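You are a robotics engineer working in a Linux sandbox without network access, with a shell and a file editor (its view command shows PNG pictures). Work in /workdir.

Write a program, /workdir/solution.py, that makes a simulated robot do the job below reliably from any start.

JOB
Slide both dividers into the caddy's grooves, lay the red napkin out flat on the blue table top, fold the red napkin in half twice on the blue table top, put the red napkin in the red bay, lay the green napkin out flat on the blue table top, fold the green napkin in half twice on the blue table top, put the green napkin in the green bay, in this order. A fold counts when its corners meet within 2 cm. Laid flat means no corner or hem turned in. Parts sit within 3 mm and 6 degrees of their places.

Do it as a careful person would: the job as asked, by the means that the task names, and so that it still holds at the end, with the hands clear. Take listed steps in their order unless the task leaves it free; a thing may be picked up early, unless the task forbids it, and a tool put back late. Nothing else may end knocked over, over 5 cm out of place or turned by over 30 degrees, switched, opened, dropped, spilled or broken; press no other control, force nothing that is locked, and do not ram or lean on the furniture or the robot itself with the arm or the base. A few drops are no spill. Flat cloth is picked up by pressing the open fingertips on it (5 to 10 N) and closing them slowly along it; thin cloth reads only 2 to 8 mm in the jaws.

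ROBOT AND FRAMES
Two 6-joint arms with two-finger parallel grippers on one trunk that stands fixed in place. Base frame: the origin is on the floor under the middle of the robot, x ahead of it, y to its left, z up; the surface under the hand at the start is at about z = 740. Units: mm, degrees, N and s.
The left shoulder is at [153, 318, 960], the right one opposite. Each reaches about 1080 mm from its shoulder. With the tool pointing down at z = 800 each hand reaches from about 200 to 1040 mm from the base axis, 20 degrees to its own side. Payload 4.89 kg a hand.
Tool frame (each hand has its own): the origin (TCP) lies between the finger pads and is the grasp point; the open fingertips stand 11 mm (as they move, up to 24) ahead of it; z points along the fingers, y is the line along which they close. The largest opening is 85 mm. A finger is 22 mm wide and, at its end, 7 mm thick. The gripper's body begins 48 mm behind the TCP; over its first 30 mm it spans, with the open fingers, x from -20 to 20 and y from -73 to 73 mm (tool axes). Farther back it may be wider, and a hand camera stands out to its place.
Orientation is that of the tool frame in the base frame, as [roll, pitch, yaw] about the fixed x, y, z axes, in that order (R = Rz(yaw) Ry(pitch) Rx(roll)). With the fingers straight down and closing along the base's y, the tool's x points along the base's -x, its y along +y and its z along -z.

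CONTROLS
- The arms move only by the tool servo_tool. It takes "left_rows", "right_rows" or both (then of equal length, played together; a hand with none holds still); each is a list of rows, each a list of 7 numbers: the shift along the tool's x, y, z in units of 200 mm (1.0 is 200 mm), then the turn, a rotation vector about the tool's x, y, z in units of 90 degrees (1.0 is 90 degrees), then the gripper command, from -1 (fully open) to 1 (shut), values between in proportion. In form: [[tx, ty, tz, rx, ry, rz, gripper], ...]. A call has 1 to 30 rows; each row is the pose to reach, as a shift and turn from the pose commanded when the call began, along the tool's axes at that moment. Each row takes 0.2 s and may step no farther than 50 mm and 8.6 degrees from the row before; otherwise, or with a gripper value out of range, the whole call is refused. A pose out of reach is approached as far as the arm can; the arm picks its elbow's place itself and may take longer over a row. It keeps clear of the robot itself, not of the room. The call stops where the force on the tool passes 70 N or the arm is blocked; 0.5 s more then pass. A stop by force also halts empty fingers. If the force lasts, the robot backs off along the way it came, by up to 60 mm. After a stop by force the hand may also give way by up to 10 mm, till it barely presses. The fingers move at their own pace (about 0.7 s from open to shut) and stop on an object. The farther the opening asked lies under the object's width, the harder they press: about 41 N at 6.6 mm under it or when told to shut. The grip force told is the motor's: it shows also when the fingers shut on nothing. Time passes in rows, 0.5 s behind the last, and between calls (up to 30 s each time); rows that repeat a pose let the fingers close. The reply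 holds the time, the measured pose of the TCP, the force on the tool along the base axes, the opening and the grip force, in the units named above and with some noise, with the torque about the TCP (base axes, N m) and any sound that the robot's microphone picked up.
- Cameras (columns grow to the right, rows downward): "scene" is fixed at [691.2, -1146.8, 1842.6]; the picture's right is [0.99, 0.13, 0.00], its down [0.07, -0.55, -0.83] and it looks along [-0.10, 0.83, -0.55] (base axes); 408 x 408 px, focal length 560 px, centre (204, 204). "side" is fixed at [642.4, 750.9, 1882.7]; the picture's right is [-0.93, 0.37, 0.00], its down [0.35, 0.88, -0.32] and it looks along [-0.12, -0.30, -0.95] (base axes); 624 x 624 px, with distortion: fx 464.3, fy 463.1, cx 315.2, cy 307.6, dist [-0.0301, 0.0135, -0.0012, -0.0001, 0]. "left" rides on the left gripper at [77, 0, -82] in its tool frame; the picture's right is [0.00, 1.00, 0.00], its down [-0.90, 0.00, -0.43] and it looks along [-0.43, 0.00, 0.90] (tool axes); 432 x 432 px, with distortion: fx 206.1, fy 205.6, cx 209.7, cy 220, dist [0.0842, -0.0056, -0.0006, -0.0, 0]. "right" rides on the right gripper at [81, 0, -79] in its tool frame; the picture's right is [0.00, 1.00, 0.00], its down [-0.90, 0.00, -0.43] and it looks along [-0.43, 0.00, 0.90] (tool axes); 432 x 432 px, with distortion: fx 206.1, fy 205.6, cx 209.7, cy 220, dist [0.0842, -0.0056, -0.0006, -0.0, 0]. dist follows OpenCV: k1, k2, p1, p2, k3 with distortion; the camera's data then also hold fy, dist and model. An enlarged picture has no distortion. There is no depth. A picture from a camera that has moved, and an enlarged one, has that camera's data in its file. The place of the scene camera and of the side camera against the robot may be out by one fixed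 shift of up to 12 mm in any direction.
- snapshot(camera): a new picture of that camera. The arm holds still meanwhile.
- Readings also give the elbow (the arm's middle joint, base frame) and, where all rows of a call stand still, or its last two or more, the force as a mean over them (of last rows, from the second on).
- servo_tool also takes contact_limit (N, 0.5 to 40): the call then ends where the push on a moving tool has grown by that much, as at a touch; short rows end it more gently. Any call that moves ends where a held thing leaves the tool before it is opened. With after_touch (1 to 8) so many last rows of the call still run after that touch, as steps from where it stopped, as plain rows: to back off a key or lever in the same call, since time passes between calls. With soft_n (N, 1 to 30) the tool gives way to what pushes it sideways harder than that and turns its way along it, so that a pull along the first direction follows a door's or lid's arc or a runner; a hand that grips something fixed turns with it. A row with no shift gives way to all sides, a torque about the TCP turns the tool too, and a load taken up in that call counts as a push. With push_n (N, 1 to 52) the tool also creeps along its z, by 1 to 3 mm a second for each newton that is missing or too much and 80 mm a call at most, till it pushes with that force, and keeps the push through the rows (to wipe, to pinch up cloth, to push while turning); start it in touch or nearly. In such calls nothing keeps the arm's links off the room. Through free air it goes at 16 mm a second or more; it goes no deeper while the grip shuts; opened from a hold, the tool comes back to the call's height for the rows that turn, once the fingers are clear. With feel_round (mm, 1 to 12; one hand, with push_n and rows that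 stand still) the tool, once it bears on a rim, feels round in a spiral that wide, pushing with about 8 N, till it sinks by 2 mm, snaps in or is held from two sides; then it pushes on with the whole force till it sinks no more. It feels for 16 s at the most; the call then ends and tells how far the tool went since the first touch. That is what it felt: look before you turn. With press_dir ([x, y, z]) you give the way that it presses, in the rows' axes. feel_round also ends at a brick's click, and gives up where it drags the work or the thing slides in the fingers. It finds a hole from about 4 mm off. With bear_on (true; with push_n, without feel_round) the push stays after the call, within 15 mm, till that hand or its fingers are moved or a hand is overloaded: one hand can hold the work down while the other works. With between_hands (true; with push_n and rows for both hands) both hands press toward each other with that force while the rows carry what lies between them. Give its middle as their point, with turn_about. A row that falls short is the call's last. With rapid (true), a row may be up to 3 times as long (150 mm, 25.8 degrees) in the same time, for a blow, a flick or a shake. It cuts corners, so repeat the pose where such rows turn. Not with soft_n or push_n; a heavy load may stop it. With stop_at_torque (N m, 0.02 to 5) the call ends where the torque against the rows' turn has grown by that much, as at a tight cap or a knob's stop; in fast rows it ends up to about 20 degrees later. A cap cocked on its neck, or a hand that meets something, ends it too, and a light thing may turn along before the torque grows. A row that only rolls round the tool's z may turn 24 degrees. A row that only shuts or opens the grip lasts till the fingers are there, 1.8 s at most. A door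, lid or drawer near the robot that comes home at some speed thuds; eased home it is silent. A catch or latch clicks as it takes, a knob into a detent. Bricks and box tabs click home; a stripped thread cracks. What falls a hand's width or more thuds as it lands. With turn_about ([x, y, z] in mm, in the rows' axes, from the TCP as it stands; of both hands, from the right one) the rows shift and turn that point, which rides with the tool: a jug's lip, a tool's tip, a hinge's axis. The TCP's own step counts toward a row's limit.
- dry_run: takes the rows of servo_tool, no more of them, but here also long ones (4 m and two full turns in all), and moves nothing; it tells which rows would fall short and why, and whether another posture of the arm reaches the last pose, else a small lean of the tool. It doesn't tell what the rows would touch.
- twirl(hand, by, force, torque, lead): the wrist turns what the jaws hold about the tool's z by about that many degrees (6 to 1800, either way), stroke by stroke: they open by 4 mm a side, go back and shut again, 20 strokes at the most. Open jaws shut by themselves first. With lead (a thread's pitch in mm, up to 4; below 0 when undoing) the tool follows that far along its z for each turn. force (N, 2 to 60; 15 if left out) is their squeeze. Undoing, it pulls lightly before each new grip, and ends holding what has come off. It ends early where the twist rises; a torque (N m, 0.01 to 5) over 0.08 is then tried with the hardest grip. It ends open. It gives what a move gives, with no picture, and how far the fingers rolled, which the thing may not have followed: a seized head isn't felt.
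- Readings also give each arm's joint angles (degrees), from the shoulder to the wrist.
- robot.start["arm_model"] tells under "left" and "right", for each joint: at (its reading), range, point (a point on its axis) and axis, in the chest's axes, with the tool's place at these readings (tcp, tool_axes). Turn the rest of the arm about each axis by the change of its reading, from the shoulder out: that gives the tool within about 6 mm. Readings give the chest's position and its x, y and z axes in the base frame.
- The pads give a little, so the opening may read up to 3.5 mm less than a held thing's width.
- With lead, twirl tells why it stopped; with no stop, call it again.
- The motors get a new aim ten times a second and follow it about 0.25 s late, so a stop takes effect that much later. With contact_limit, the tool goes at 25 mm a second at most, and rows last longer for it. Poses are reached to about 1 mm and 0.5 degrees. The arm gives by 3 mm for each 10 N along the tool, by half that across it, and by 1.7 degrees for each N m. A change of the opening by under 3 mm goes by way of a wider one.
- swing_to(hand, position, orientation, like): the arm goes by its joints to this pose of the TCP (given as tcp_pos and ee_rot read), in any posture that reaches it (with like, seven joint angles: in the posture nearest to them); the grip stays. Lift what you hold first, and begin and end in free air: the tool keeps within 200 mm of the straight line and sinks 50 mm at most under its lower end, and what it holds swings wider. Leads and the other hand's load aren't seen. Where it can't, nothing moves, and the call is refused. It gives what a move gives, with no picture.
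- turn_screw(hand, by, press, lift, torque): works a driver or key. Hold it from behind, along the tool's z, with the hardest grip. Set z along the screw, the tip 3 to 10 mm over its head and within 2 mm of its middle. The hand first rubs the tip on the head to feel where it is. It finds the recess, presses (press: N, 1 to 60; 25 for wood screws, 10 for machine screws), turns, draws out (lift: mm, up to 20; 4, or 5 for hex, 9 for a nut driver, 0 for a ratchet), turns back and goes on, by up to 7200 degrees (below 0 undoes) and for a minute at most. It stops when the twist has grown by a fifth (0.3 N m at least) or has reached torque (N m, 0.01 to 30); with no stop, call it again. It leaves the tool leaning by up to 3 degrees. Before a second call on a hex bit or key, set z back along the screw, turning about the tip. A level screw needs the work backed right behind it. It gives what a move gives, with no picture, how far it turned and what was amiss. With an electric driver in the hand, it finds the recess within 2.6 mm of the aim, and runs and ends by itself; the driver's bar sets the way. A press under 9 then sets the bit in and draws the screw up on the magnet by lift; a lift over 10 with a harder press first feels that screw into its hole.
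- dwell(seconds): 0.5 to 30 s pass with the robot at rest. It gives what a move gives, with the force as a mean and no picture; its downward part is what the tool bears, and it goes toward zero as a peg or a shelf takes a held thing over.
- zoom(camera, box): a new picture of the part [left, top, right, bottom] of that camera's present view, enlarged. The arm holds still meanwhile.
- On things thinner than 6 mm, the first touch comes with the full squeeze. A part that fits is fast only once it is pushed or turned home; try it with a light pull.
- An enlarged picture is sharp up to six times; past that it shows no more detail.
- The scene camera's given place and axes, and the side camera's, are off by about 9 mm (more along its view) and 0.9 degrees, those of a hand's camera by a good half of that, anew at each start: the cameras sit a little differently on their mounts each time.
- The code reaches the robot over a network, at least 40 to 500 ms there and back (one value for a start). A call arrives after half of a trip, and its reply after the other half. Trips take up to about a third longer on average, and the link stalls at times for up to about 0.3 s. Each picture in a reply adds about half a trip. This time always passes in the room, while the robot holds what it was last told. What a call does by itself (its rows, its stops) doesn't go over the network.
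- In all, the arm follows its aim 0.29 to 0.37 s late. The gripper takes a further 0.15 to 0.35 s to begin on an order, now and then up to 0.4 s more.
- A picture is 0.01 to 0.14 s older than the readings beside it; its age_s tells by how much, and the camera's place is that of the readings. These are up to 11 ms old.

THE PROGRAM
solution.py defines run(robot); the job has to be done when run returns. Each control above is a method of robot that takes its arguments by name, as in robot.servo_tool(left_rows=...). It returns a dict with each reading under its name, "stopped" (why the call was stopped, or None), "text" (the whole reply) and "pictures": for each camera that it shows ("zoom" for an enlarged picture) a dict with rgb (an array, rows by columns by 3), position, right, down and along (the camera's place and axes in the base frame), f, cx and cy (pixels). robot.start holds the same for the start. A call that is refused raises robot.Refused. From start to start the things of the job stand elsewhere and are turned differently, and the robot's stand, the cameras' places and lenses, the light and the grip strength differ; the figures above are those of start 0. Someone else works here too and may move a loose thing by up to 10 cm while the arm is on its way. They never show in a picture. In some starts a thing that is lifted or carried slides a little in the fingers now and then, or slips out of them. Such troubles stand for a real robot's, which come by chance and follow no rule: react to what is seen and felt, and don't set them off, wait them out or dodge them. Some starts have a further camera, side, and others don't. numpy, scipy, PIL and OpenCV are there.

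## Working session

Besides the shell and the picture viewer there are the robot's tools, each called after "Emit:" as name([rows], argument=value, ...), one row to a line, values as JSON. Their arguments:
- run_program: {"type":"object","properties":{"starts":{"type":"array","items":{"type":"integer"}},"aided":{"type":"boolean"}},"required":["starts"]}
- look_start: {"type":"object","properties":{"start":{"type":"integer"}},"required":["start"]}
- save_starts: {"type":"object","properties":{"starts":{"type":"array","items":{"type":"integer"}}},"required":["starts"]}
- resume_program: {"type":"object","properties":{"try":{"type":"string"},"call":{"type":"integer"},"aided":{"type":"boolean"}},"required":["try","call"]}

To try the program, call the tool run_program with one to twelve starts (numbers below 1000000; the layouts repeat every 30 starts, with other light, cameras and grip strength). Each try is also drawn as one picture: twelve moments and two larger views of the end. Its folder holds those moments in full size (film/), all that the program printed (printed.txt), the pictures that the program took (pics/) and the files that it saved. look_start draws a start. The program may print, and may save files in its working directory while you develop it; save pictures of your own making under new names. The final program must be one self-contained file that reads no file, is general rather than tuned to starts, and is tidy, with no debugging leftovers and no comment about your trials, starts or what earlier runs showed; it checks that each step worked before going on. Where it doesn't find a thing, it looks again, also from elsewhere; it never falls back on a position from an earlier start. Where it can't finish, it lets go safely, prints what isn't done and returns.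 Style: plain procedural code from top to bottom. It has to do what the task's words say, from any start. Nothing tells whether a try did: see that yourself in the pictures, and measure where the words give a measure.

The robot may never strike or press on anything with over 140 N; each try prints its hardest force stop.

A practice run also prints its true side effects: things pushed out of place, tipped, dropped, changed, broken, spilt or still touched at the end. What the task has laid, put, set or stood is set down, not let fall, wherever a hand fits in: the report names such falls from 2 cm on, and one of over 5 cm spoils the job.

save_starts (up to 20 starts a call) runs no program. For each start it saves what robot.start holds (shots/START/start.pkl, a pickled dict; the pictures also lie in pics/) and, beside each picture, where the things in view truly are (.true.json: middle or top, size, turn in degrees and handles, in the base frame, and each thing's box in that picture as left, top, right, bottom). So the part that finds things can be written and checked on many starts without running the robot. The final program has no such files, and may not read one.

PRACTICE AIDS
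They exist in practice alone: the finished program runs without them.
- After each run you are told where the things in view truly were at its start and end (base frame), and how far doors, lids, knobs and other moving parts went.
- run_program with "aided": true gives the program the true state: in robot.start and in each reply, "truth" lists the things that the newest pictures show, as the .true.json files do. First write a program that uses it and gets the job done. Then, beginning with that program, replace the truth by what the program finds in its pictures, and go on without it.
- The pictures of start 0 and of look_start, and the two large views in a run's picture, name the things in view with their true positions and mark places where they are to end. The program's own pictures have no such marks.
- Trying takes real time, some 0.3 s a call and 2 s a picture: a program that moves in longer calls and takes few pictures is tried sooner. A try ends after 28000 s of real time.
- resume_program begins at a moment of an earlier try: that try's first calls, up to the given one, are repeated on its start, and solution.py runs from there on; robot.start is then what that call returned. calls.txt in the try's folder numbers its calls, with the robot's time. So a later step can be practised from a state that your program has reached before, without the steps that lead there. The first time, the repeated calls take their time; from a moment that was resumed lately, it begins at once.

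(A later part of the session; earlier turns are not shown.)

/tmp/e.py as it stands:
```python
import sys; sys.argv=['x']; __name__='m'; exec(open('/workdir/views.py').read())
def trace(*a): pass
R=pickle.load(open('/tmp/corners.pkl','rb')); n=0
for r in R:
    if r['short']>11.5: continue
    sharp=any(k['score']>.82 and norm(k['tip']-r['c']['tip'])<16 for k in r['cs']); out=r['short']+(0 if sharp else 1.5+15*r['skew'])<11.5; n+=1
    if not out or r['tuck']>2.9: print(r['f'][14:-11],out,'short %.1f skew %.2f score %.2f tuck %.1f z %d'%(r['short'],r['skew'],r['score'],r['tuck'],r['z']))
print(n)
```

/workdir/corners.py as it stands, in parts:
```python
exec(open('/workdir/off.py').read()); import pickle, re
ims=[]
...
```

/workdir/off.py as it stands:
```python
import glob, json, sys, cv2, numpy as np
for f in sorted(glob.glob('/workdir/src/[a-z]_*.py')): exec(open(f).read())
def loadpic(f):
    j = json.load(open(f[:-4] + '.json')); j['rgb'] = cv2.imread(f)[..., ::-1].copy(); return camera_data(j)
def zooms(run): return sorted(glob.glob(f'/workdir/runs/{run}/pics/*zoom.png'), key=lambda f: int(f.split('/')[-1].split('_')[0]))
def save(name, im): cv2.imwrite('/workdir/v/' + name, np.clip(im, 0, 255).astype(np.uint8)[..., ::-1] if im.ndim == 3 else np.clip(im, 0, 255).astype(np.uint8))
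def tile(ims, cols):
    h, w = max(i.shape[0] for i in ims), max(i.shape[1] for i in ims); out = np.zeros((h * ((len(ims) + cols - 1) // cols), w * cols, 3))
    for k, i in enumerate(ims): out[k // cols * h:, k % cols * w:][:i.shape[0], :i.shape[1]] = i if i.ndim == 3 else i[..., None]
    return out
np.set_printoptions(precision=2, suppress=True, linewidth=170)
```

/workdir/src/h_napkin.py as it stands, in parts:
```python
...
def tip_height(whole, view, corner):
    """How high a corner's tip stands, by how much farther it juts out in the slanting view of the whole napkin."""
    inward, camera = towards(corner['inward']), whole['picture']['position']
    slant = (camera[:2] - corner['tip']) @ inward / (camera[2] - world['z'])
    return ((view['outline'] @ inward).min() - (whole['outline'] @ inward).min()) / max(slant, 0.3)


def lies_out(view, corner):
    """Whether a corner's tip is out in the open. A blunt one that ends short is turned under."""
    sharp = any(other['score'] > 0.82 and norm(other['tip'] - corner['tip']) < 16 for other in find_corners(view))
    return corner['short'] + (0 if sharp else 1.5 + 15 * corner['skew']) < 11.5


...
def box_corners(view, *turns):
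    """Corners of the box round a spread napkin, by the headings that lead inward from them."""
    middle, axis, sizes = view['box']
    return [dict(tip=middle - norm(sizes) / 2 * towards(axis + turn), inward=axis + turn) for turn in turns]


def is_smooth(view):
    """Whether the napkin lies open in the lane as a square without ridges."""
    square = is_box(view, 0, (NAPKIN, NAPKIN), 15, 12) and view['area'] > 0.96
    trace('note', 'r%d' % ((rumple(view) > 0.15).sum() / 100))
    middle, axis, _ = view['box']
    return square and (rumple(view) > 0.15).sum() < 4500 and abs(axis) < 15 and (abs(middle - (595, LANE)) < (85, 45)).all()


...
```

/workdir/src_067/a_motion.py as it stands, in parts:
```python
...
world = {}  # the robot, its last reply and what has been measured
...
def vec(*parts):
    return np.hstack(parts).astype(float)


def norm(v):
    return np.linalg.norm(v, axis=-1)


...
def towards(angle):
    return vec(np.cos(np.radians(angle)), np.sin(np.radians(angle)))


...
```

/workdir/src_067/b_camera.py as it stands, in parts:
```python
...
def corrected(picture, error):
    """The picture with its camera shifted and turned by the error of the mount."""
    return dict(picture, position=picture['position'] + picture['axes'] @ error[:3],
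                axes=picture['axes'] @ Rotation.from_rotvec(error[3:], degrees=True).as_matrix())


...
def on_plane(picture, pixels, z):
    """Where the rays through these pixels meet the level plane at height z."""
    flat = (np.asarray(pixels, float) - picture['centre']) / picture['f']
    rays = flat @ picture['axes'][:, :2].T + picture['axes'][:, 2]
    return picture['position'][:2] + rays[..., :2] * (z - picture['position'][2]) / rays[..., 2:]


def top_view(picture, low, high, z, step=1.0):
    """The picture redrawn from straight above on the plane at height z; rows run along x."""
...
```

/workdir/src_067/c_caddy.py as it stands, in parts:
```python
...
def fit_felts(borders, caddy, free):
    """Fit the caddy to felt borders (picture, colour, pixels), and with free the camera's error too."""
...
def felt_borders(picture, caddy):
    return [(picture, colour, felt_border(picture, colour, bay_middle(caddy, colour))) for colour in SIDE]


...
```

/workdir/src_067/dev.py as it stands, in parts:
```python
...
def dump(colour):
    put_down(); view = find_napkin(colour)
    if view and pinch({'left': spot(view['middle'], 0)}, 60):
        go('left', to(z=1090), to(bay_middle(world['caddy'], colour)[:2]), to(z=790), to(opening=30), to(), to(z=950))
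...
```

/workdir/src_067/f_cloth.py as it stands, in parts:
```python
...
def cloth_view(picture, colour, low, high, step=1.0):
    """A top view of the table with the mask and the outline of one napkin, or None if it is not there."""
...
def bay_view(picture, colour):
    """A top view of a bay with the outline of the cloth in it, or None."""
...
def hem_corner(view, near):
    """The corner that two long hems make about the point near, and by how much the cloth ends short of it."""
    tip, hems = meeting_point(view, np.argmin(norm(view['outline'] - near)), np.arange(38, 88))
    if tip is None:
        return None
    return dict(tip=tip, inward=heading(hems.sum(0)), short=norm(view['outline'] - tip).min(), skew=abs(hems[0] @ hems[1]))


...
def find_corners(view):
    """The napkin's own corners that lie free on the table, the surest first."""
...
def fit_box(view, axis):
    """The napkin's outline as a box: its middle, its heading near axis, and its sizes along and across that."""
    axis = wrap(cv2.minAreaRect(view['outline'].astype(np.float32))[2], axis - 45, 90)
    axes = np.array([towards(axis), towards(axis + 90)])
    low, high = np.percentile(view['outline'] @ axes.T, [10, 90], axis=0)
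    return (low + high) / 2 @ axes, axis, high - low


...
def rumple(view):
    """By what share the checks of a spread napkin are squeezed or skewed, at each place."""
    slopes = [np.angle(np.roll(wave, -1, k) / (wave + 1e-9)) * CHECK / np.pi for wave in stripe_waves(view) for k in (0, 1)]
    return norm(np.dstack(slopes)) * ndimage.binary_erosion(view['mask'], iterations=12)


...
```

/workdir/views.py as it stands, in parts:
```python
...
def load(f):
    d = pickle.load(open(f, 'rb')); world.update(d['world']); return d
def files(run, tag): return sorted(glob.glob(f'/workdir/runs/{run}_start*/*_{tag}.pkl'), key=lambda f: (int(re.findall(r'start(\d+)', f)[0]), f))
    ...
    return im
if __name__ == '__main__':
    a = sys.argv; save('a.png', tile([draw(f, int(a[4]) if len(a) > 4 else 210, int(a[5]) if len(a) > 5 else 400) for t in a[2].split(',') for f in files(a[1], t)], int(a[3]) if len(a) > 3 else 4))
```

View /workdir/v/a.png

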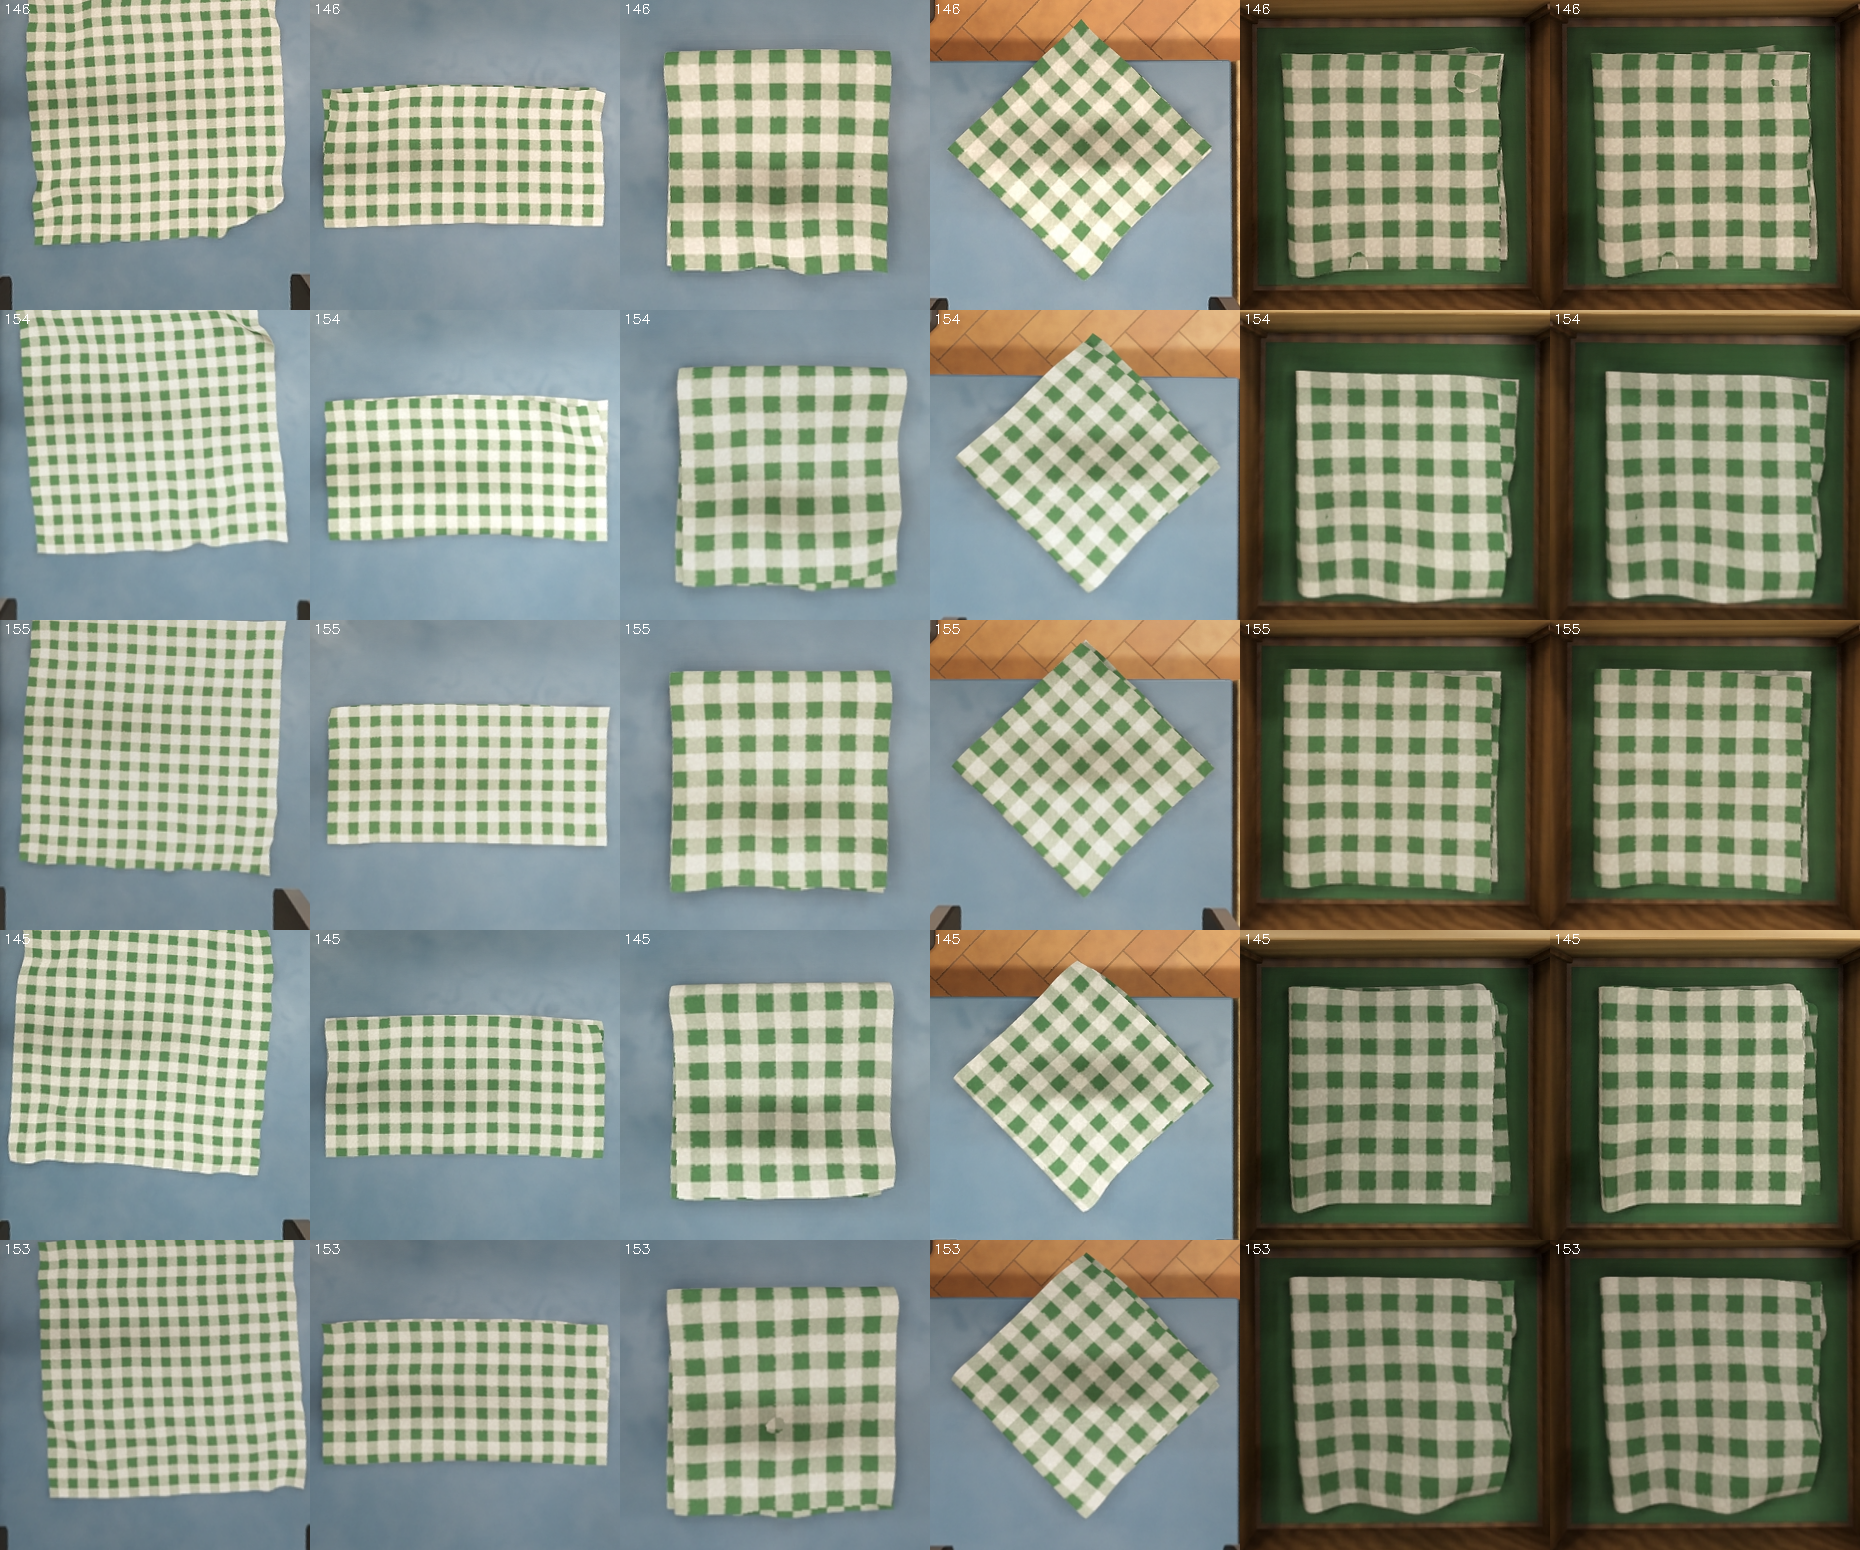

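```bash
cd /workdir && cat > /tmp/h.py <<'EOF'
exec(open('/workdir/off.py').read())
def trace(*a): pass
def setup(run):
    Z=zooms(run); world['z']=740.; world['table']=np.array([[322,-88],[886,848.]]); caddy=vec(589,45,746,0); b=[]
    for f in Z[1:6]: b+=felt_borders(loadpic(f),caddy)
    val,mis=fit_felts(b,caddy,True); world['caddy']=val[:4]
    def pic(f):
        p=corrected(loadpic(f),val[4:]); p['fingers']=p['centre'][1]+p['f']*0.335; return p
    return Z,pic
def centre_of(p): return on_plane(p,[216,216],741)
if __name__=='__main__':
  ims=[]
  for s,n in (('146',13),('154',20),('155',20)):
    Z,pic=setup('067_start'+s)
    for f in Z[-n:-7]:
        p=pic(f)
        if p['position'][2]>1000: 
            whole=cloth_view(p,'green',vec(330,120),vec(830,620)); is_smooth(whole); print(s,f[-12:-9],'whole',whole['box'],round(whole['area'],2),(rumple(whole)>.15).sum()); c0=None
            v=whole; c=whole['middle']; h=185
        else:
            k=min(box_corners(whole,-45,45,135,-135),key=lambda k:norm(k['tip']-p['position'][:2])); c=k['tip']+46*towards(k['inward']); h=90
            v=cloth_view(p,'green',c-144,c+144); c0=hem_corner(v,k['tip']); print(s,f[-12:-9],round(k['inward']),c0,lies_out(v,c0),round(tip_height(whole,v,c0),1),[(q['tip'].round(),round(q['score'],2)) for q in find_corners(v) if norm(q['tip']-c0['tip'])<40]); c=k['tip']+25*towards(k['inward'])
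        im=np.ascontiguousarray(np.clip(top_view(p,c-h,c+h,741,2*h/260)['rgb'],0,255).astype(np.uint8)[:260,:260]); cv2.putText(im,s+' '+f[-12:-9],(3,13),0,.45,(0,0,255),1)
        P=lambda q:tuple(int(t) for t in ((q-c+h)/(2*h/260))[::-1])
        if c0: cv2.circle(im,P(c0['tip']),3,(255,0,0),1)
        for q in v['outline'][::4]: cv2.circle(im,P(q),0,(255,0,255),1)
        ims.append(im)
  save('a.png',tile(ims,7))
EOF
python3 /tmp/h.py
```

```text
146 682 whole (array([538.39, 369.08]), 2.33612322807312, array([301.03, 301.99])) 0.98 1340
146 684 -43 {'tip': array([383.3 , 506.23]), 'inward': np.float64(-40.38151368028239), 'short': np.float64(0.8448221571847245), 'skew': np.float64(0.10127971442516027)} True 1.3 [(array([384., 514.]), np.float64(0.86))]
146 687 47 {'tip': array([409.09, 217.86]), 'inward': np.float64(49.645177066616114), 'short': np.float64(0.7383593425815718), 'skew': np.float64(0.22527588488990408)} True 0.4 [(array([399., 217.]), np.float64(0.88))]
146 689 137 {'tip': array([691.92, 222.55]), 'inward': np.float64(133.970628277294), 'short': np.float64(0.4246082559835856), 'skew': np.float64(0.05172269028955117)} True -0.6 [(array([695., 223.]), np.float64(0.91))]
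146 692 -133 {'tip': array([640.83, 515.87]), 'inward': np.float64(-123.1091556533515), 'short': np.float64(1.514285560154295), 'skew': np.float64(0.5374835090780691)} True 6.4 []
146 694 whole (array([538.48, 369.18]), 2.1615142822265625, array([301.49, 302.19])) 0.99 1440
154 493 whole (array([644.26, 362.94]), 14.494498252868652, array([270.51, 291.55])) 0.76 25214
154 513 whole (array([531.19, 357.98]), 4.592974662780762, array([299.66, 297.94])) 0.98 4400
154 515 whole (array([531.7 , 358.13]), 4.589366436004639, array([300.63, 299.11])) 0.98 4399
154 518 -40 {'tip': array([386.96, 475.1 ]), 'inward': np.float64(-38.04763546736547), 'short': np.float64(0.9303111663458007), 'skew': np.float64(0.42846297076977374)} True -0.7 [(array([385., 480.]), np.float64(0.85))]
154 520 50 {'tip': array([392.89, 200.46]), 'inward': np.float64(49.30902695684307), 'short': np.float64(2.8581829895868287), 'skew': np.float64(0.03727486912369171)} True -0.7 [(array([391., 193.]), np.float64(0.86))]
154 522 140 {'tip': array([687.47, 225.03]), 'inward': np.float64(139.13708191090151), 'short': np.float64(12.592436806752273), 'skew': np.float64(0.08603434846740482)} False 4.8 []
154 524 140 {'tip': array([687.12, 224.34]), 'inward': np.float64(138.61650020098207), 'short': np.float64(12.35959058945649), 'skew': np.float64(0.08859710459588789)} False 3.8 []
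154 530 whole (array([531.24, 358.51]), 4.714339256286621, array([300.67, 299.16])) 0.98 4644
154 532 140 {'tip': array([686.41, 227.07]), 'inward': np.float64(139.76166934213015), 'short': np.float64(7.671134086398636), 'skew': np.float64(0.10609341701643255)} True 10.3 []
154 539 whole (array([531.48, 358.25]), 4.686657428741455, array([301.03, 299.69])) 0.99 4043
154 541 140 {'tip': array([689.21, 226.57]), 'inward': np.float64(140.24054816318105), 'short': np.float64(3.7203712620653335), 'skew': np.float64(0.10040259531578)} True 3.2 [(array([686., 225.]), np.float64(0.89))]
154 545 -130 {'tip': array([667.3 , 519.28]), 'inward': np.float64(-129.26946261313336), 'short': np.float64(3.486305392044934), 'skew': np.float64(0.01680505349984055)} True 6.9 [(array([667., 516.]), np.float64(0.87))]
154 547 whole (array([531.5 , 358.24]), 4.662590026855469, array([301.05, 299.54])) 0.99 4047
155 641 whole (array([630.47, 354.6 ]), 5.382231712341309, array([297.92, 270.24])) 0.88 7544
155 643 whole (array([630.76, 353.33]), 5.131066799163818, array([300.77, 275.39])) 0.9 7753
155 661 whole (array([541.69, 348.91]), -1.6844100952148438, array([301.51, 303.91])) 1.01 231
155 663 whole (array([541.58, 349.02]), -1.9503555297851562, array([303.71, 305.16])) 1.03 210
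155 665 -47 {'tip': array([395.74, 505.07]), 'inward': np.float64(-46.46819752881201), 'short': np.float64(1.6739828557055265), 'skew': np.float64(0.01387441815784074)} True 3.6 [(array([393., 509.]), np.float64(0.85))]
155 667 43 {'tip': array([386.69, 211.27]), 'inward': np.float64(40.00782017410076), 'short': np.float64(0.4735864697546484), 'skew': np.float64(0.11320040358514205)} True 1.1 [(array([388., 204.]), np.float64(0.85))]
155 669 133 {'tip': array([685.64, 195.44]), 'inward': np.float64(133.47096377807142), 'short': np.float64(1.6352988244512783), 'skew': np.float64(0.08367606073749924)} True 3.2 [(array([683., 193.]), np.float64(0.92))]
155 672 -137 {'tip': array([695.26, 489.69]), 'inward': np.float64(-138.10943115886826), 'short': np.float64(15.648540440587832), 'skew': np.float64(0.08247014226201138)} False 17.0 []
155 680 whole (array([552.27, 358.73]), -2.4141998291015625, array([303.31, 305.54])) 1.03 495
155 682 -137 {'tip': array([705.56, 499.83]), 'inward': np.float64(-137.50956286735519), 'short': np.float64(9.72522835316781), 'skew': np.float64(0.11705201842630097)} False 7.6 [(array([697., 494.]), np.float64(0.8))]
155 691 whole (array([552.53, 358.74]), -2.44085693359375, array([303.47, 305.51])) 1.03 0
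155 693 -137 {'tip': array([705.73, 498.13]), 'inward': np.float64(-138.49515504006527), 'short': np.float64(2.027220078477694), 'skew': np.float64(0.14582236756411757)} True 9.6 [(array([704., 498.]), np.float64(0.87))]
155 695 whole (array([552.81, 358.96]), -2.649505615234375, array([303.37, 305.24])) 1.03 0
```

View /workdir/v/a.png

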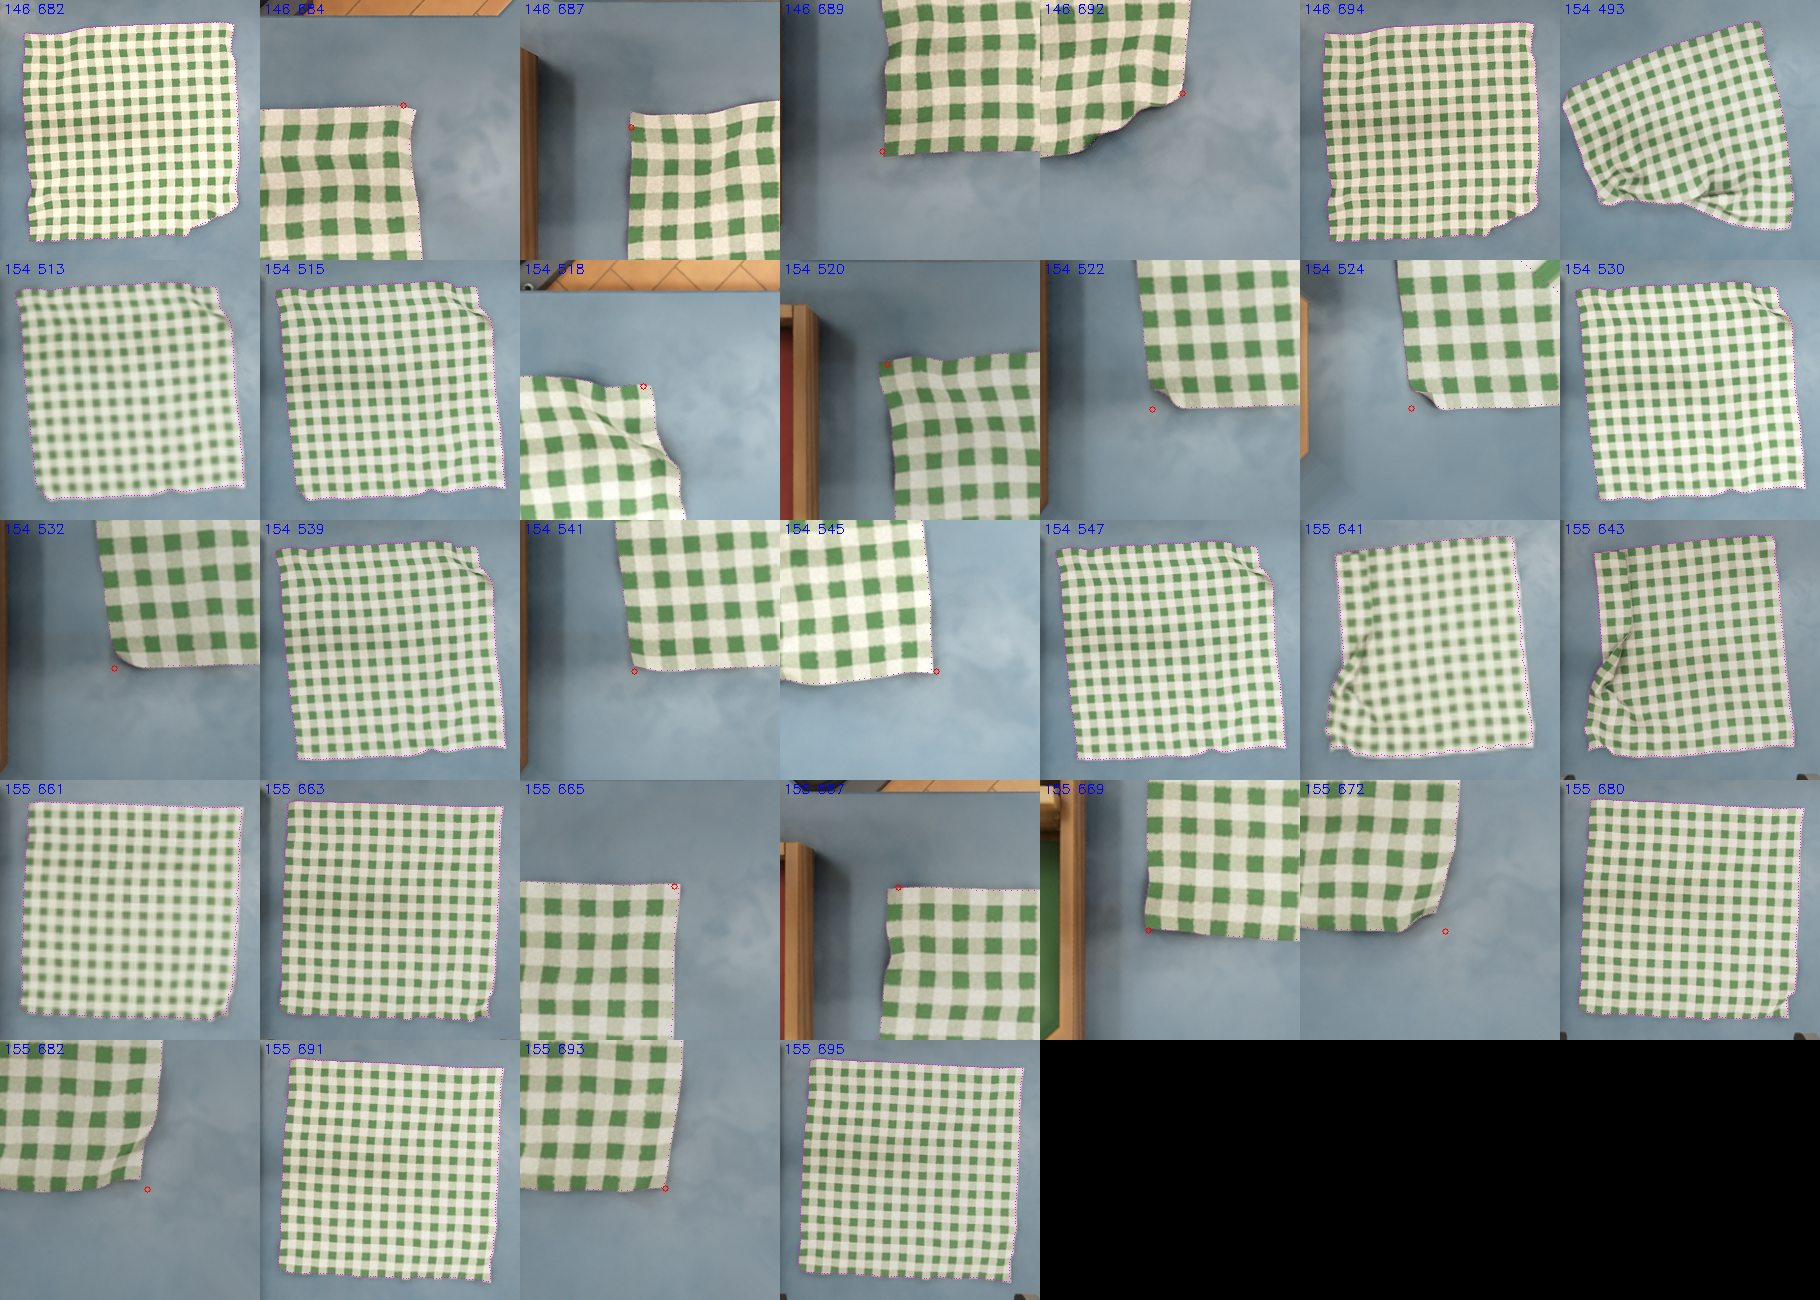

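```bash
cd /workdir && cat > /tmp/i.py <<'EOF'
import sys; sys.argv=['x']; __name__='m'; exec(open('/workdir/views.py').read()); exec(open('/tmp/h.py').read())
import io,contextlib
with contextlib.redirect_stdout(io.StringIO()): exec(open('/tmp/f.py').read())
TR=D
def spread(c): c=np.array(c,float); return norm(c[:,None]-c).max()
def feats(v):
    is_smooth(v); return 'bite(NL,NR,FR,FL) %s rum %4d size %s'%([int(round(norm(v['outline']-k['tip']).min())) for k in box_corners(v,-45,45,135,-135)],(rumple(v)>.15).sum(),v['box'][2].round())
rows=[]; PK=[]
for run in ('065','066'):
    for f in files(run,'strip'):
        dd=f.rsplit('/',1)[0]; n=int(f.split('/')[-1][:2]); fl=glob.glob(dd+'/%02d_flat.pkl'%(n-1))
        nxt=lambda t:[g for g in sorted(glob.glob(dd+'/*_%s.pkl'%t)) if n<int(g.split('/')[-1][:2])<n+10]
        if not fl or not nxt('bay'): continue
        d=load(fl[0]); v=cloth_view(d['picture'],d['colour'],d['box'][0],d['box'][1]); s=feats(v)
        p=load(nxt('packet')[0]); pv=cloth_view(p['picture'],p['colour'],p['box'][0],p['box'][1]); b=load(nxt('bay')[-1]); bv=bay_view(b['picture'],b['colour'])
        rows.append((spread(b['truth'][0]),dd[14:]+d['colour'][0],s,fit_box(pv,0)[2].round(),fit_box(bv,0)[2].round())); PK.append((rows[-1][1],pv,bv,p['truth'][0],b['truth'][0]))
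for s in TR:
    Z,pic=setup('067_start%d'%s); pos=[vec(json.load(open(f[:-4]+'.json'))['position']) for f in Z]
    bays=[i for i in range(len(Z)-1) if all(abs(pos[i+k][1]-45)<15 and abs(pos[i+k][2]-981)<6 for k in (0,1)) and norm(pos[i]-pos[i+1])<15]
    for i in bays:
        col='red' if pos[i][0]<550 else 'green'
        j=max(k for k in range(i) if abs(pos[k][2]-1085)<6 and abs(pos[k][1]-365)<12 and abs(pos[k-1][2]-1105)<6)
        v=cloth_view(pic(Z[j-1]),col,vec(330,120),vec(830,620)); k=max(k for k in range(j,i) if abs(pos[k][2]-1043)<10 and abs(pos[k][1]-120)<15)-1
        pv=cloth_view(pic(Z[k]),col,vec(380,570),vec(680,850)); bv=bay_view(pic(Z[i+1]),col); t=TR[s][col=='green']
        rows.append((spread(t),'067_start%d'%s+col[0],feats(v),fit_box(pv,0)[2].round(),fit_box(bv,0)[2].round())); PK.append((rows[-1][1],pv,bv,None,t))
for r in sorted(rows,key=lambda r:r[0]): print('%4.1f'%r[0],*r[1:])
for _,pv,bv,_,_ in PK: pv.pop('picture',None)
pickle.dump(PK,open('/tmp/pk.pkl','wb'))
EOF
time python3 /tmp/i.py
```

```text
 3.7 065_start126r bite(NL,NR,FR,FL) [4, 5, 4, 1] rum 2791 size [303. 306.] [159. 157.] [155. 156.]
 5.1 066_start138r bite(NL,NR,FR,FL) [2, 6, 2, 5] rum    0 size [305. 304.] [157. 157.] [152. 155.]
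 5.7 066_start140r bite(NL,NR,FR,FL) [9, 4, 8, 4] rum 1693 size [301. 305.] [158. 159.] [159. 153.]
 5.9 066_start140g bite(NL,NR,FR,FL) [16, 7, 2, 6] rum 3808 size [304. 300.] [158. 160.] [155. 156.]
 6.1 066_start139g bite(NL,NR,FR,FL) [4, 3, 4, 8] rum  869 size [305. 304.] [156. 156.] [154. 155.]
 7.3 065_start130r bite(NL,NR,FR,FL) [4, 7, 0, 2] rum  172 size [305. 306.] [156. 158.] [154. 153.]
 7.3 067_start144g bite(NL,NR,FR,FL) [1, 1, 6, 5] rum  556 size [303. 302.] [156. 156.] [158. 156.]
 7.3 066_start132r bite(NL,NR,FR,FL) [4, 8, 5, 14] rum 4067 size [304. 304.] [159. 160.] [152. 155.]
 7.7 065_start127r bite(NL,NR,FR,FL) [2, 3, 3, 2] rum  310 size [305. 306.] [156. 155.] [152. 154.]
 7.7 065_start131r bite(NL,NR,FR,FL) [6, 8, 3, 1] rum  438 size [303. 304.] [156. 158.] [160. 148.]
 7.7 067_start144r bite(NL,NR,FR,FL) [8, 4, 1, 5] rum 1991 size [304. 303.] [157. 156.] [154. 153.]
 7.8 067_start151r bite(NL,NR,FR,FL) [1, 0, 4, 17] rum  124 size [303. 307.] [162. 157.] [157. 158.]
 7.9 067_start145r bite(NL,NR,FR,FL) [14, 23, 4, 11] rum 3692 size [305. 301.] [158. 159.] [154. 157.]
 8.1 067_start154r bite(NL,NR,FR,FL) [8, 8, 11, 5] rum  560 size [305. 306.] [156. 157.] [160. 149.]
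 8.6 066_start136r bite(NL,NR,FR,FL) [3, 5, 2, 0] rum    0 size [304. 306.] [157. 159.] [156. 154.]
 8.6 067_start148r bite(NL,NR,FR,FL) [3, 7, 6, 5] rum   15 size [306. 306.] [158. 157.] [160. 157.]
 8.8 066_start142r bite(NL,NR,FR,FL) [1, 7, 8, 2] rum 1236 size [303. 306.] [157. 159.] [151. 155.]
 8.8 067_start147r bite(NL,NR,FR,FL) [9, 2, 1, 8] rum 1626 size [301. 305.] [159. 159.] [156. 157.]
 8.8 067_start149r bite(NL,NR,FR,FL) [6, 7, 1, 4] rum    0 size [308. 304.] [157. 158.] [156. 150.]
 9.1 066_start138g bite(NL,NR,FR,FL) [1, 1, 11, 8] rum 1029 size [299. 302.] [157. 154.] [157. 154.]
 9.5 065_start122r bite(NL,NR,FR,FL) [7, 4, 5, 4] rum    0 size [309. 307.] [157. 157.] [156. 152.]
 9.7 066_start133r bite(NL,NR,FR,FL) [4, 5, 8, 6] rum  684 size [305. 304.] [156. 156.] [154. 153.]
10.4 067_start148g bite(NL,NR,FR,FL) [0, 1, 3, 17] rum 1440 size [302. 304.] [157. 158.] [156. 157.]
10.6 066_start135g bite(NL,NR,FR,FL) [3, 6, 1, 8] rum 2356 size [300. 304.] [158. 156.] [159. 158.]
10.6 066_start142g bite(NL,NR,FR,FL) [4, 10, 1, 7] rum  328 size [304. 304.] [157. 156.] [161. 156.]
10.7 065_start128r bite(NL,NR,FR,FL) [6, 6, 5, 10] rum   52 size [304. 305.] [162. 156.] [157. 154.]
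10.8 065_start122g bite(NL,NR,FR,FL) [1, 3, 1, 3] rum   35 size [304. 303.] [156. 156.] [159. 155.]
11.0 066_start137r bite(NL,NR,FR,FL) [2, 7, 1, 11] rum 2206 size [303. 307.] [155. 158.] [156. 155.]
11.2 067_start149g bite(NL,NR,FR,FL) [3, 7, 0, 6] rum 2504 size [301. 303.] [160. 159.] [161. 155.]
11.4 067_start145g bite(NL,NR,FR,FL) [13, 5, 3, 3] rum 1402 size [302. 303.] [153. 158.] [156. 156.]
11.5 067_start150g bite(NL,NR,FR,FL) [1, 5, 10, 4] rum 4023 size [303. 304.] [159. 157.] [158. 155.]
11.6 066_start136g bite(NL,NR,FR,FL) [3, 4, 1, 6] rum   36 size [304. 304.] [157. 158.] [157. 156.]
11.8 065_start131g bite(NL,NR,FR,FL) [7, 7, 9, 5] rum 1172 size [300. 304.] [154. 155.] [156. 155.]
12.1 065_start123r bite(NL,NR,FR,FL) [4, 7, 3, 3] rum    0 size [305. 305.] [157. 159.] [157. 154.]
12.1 066_start132g bite(NL,NR,FR,FL) [10, 4, 2, 2] rum   19 size [306. 303.] [157. 157.] [158. 155.]
12.2 066_start141r bite(NL,NR,FR,FL) [2, 6, 2, 5] rum 2465 size [302. 304.] [156. 157.] [155. 154.]
12.2 067_start147g bite(NL,NR,FR,FL) [4, 9, 2, 2] rum 1953 size [305. 301.] [156. 156.] [157. 156.]
12.5 066_start135r bite(NL,NR,FR,FL) [5, 4, 16, 5] rum  964 size [307. 307.] [157. 158.] [159. 157.]
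12.7 067_start151g bite(NL,NR,FR,FL) [2, 6, 4, 5] rum  351 size [301. 304.] [155. 157.] [158. 156.]
13.0 066_start139r bite(NL,NR,FR,FL) [8, 6, 1, 7] rum  602 size [305. 304.] [156. 158.] [153. 153.]
13.0 067_start155r bite(NL,NR,FR,FL) [8, 4, 4, 5] rum 1074 size [304. 303.] [156. 157.] [159. 154.]
13.2 067_start146r bite(NL,NR,FR,FL) [5, 1, 6, 11] rum  802 size [304. 304.] [158. 156.] [155. 154.]
13.6 066_start134r bite(NL,NR,FR,FL) [4, 2, 4, 4] rum    0 size [303. 306.] [154. 156.] [158. 156.]
14.0 065_start125r bite(NL,NR,FR,FL) [5, 2, 15, 5] rum 3215 size [309. 305.] [156. 155.] [157. 154.]
14.5 067_start153g bite(NL,NR,FR,FL) [5, 2, 5, 3] rum  395 size [302. 303.] [156. 157.] [159. 150.]
14.9 067_start152g bite(NL,NR,FR,FL) [6, 10, 8, 9] rum 4631 size [299. 300.] [155. 156.] [154. 154.]
15.0 067_start152r bite(NL,NR,FR,FL) [9, 1, 6, 2] rum    0 size [303. 304.] [156. 156.] [154. 155.]
15.8 065_start130g bite(NL,NR,FR,FL) [4, 7, 9, 5] rum  279 size [303. 302.] [154. 155.] [157. 154.]
15.8 067_start150r bite(NL,NR,FR,FL) [2, 2, 29, 12] rum 3428 size [299. 302.] [160. 156.] [156. 156.]
16.0 065_start129r bite(NL,NR,FR,FL) [5, 3, 7, 3] rum 1127 size [300. 306.] [154. 157.] [152. 148.]
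17.9 065_start121g bite(NL,NR,FR,FL) [2, 10, 0, 6] rum 3535 size [299. 304.] [155. 155.] [155. 158.]
18.1 065_start121r bite(NL,NR,FR,FL) [11, 1, 7, 3] rum 1653 size [300. 303.] [157. 156.] [156. 155.]
18.8 065_start120r bite(NL,NR,FR,FL) [3, 6, 7, 4] rum 3441 size [300. 304.] [154. 156.] [155. 158.]
20.2 067_start146g bite(NL,NR,FR,FL) [4, 7, 1, 34] rum 1440 size [301. 302.] [156. 156.] [154. 154.]
21.1 067_start154g bite(NL,NR,FR,FL) [24, 2, 8, 0] rum 4047 size [301. 300.] [155. 157.] [158. 154.]
21.7 065_start128g bite(NL,NR,FR,FL) [0, 1, 17, 22] rum 3149 size [303. 301.] [154. 156.] [165. 161.]
23.9 067_start155g bite(NL,NR,FR,FL) [0, 4, 3, 3] rum    0 size [303. 305.] [157. 156.] [157. 155.]
24.4 065_start123g bite(NL,NR,FR,FL) [9, 17, 10, 2] rum 1115 size [302. 305.] [157. 155.] [157. 155.]
26.8 065_start126g bite(NL,NR,FR,FL) [15, 2, 6, 9] rum 1027 size [303. 305.] [154. 155.] [160. 156.]
27.7 066_start133g bite(NL,NR,FR,FL) [2, 1, 0, 20] rum 1043 size [301. 303.] [157. 157.] [156. 156.]
real	0m34.584s
user	0m33.233s
sys	0m2.047s
```

```bash
cd /workdir; ls; ls src; cat mk.sh; cat e.py; cat final.py
```

```text
brief.py
corners.py
dv.py
e.py
e034.py
e058.py
e061.py
e062.py
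e064.py
e_fold.py
final.py
final_067.py
kin.py
last.py
last.sh
lib0.py
lib1.py
mk.sh
mock.py
mont.py
off.py
per0.py
pics
runs
seq.py
shots
solution.py
src
src_033
src_045
src_046
src_048
src_049
src_052
src_058
src_061
src_062
src_064
src_065
src_066
src_067
st.py
start0
t1.py
tab.py
v
views.py
a_motion.py
b_camera.py
c_caddy.py
d_table.py
dev.py
e_divider.py
f_cloth.py
g_handle.py
h_napkin.py
i_fold.py
j_job.py
#!/bin/bash
cat src/[a-z]_*.py src/dev.py e.py > solution.py; python3 -m pyflakes solution.py 2>/dev/null; python3 -c "import ast;ast.parse(open('/workdir/solution.py').read())"
_run, _fold_and_stow, _fit_divider = run, fold_and_stow, fit_divider
def fold_and_stow(colour):
    V['colour'] = colour; log('VARIANT', V)
    ok = _fold_and_stow(colour); trace('note', 'DONE' if ok else 'FAILED'); V[colour] = ok
    return ok
def fit_divider(colour, home):
    ok = _fit_divider(colour, home); trace('fitted', colour, ok)
    return ok
def run(robot):
    n = run_number(); V['wall'] = 4400
    try:
        _run(robot)
        if V.get('green') and n % 2 == 0 and time.time() - T0 < 3900:
            log('VARIANT', V); trace('note', 'EXTRA'); fish_out('green'); fold_and_stow('green')
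    except Timeout: print('cap')
import glob, re, subprocess
HEAD = '''"""Fit two dividers into a caddy, then lay out, fold and stow a red and a green napkin.

Everything is found with the hand cameras, whose mounts are first measured against the caddy's felts.
Each step is checked by a picture, by touch or by the grippers' opening, and is done again if it failed.
Lengths are in mm and angles in degrees, in the robot's base frame.
"""
'''
text = ''.join(open(f).read().rstrip('\n') + '\n\n\n' for f in sorted(glob.glob('/workdir/src/[a-z]_*.py')))
lines = [l for l in text.split('\n') if not re.match(r'\s*(trace\(|show\(|state\(|import traceback)', l)]
text = HEAD + '\n'.join(lines).rstrip('\n') + '\n'
text = re.sub(r'\n{4,}', '\n\n\n', text)
assert not re.search(r'\b(trace|show|state|log)\(', text.replace('np.log(', '')) and 'V[' not in text
open('/workdir/solution.py', 'w').write(text)
print(subprocess.run('python3 -m pyflakes solution.py', shell=True, capture_output=True, text=True).stdout, len(text.split('\n')), max(map(len, text.split('\n'))))
names = re.findall(r'^def (\w+)', text, re.M) + re.findall(r'^([A-Z_]+) =', text, re.M)
print('unused:', [n for n in names if len(re.findall(r'\b%s\b' % n, text)) < 2])
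```

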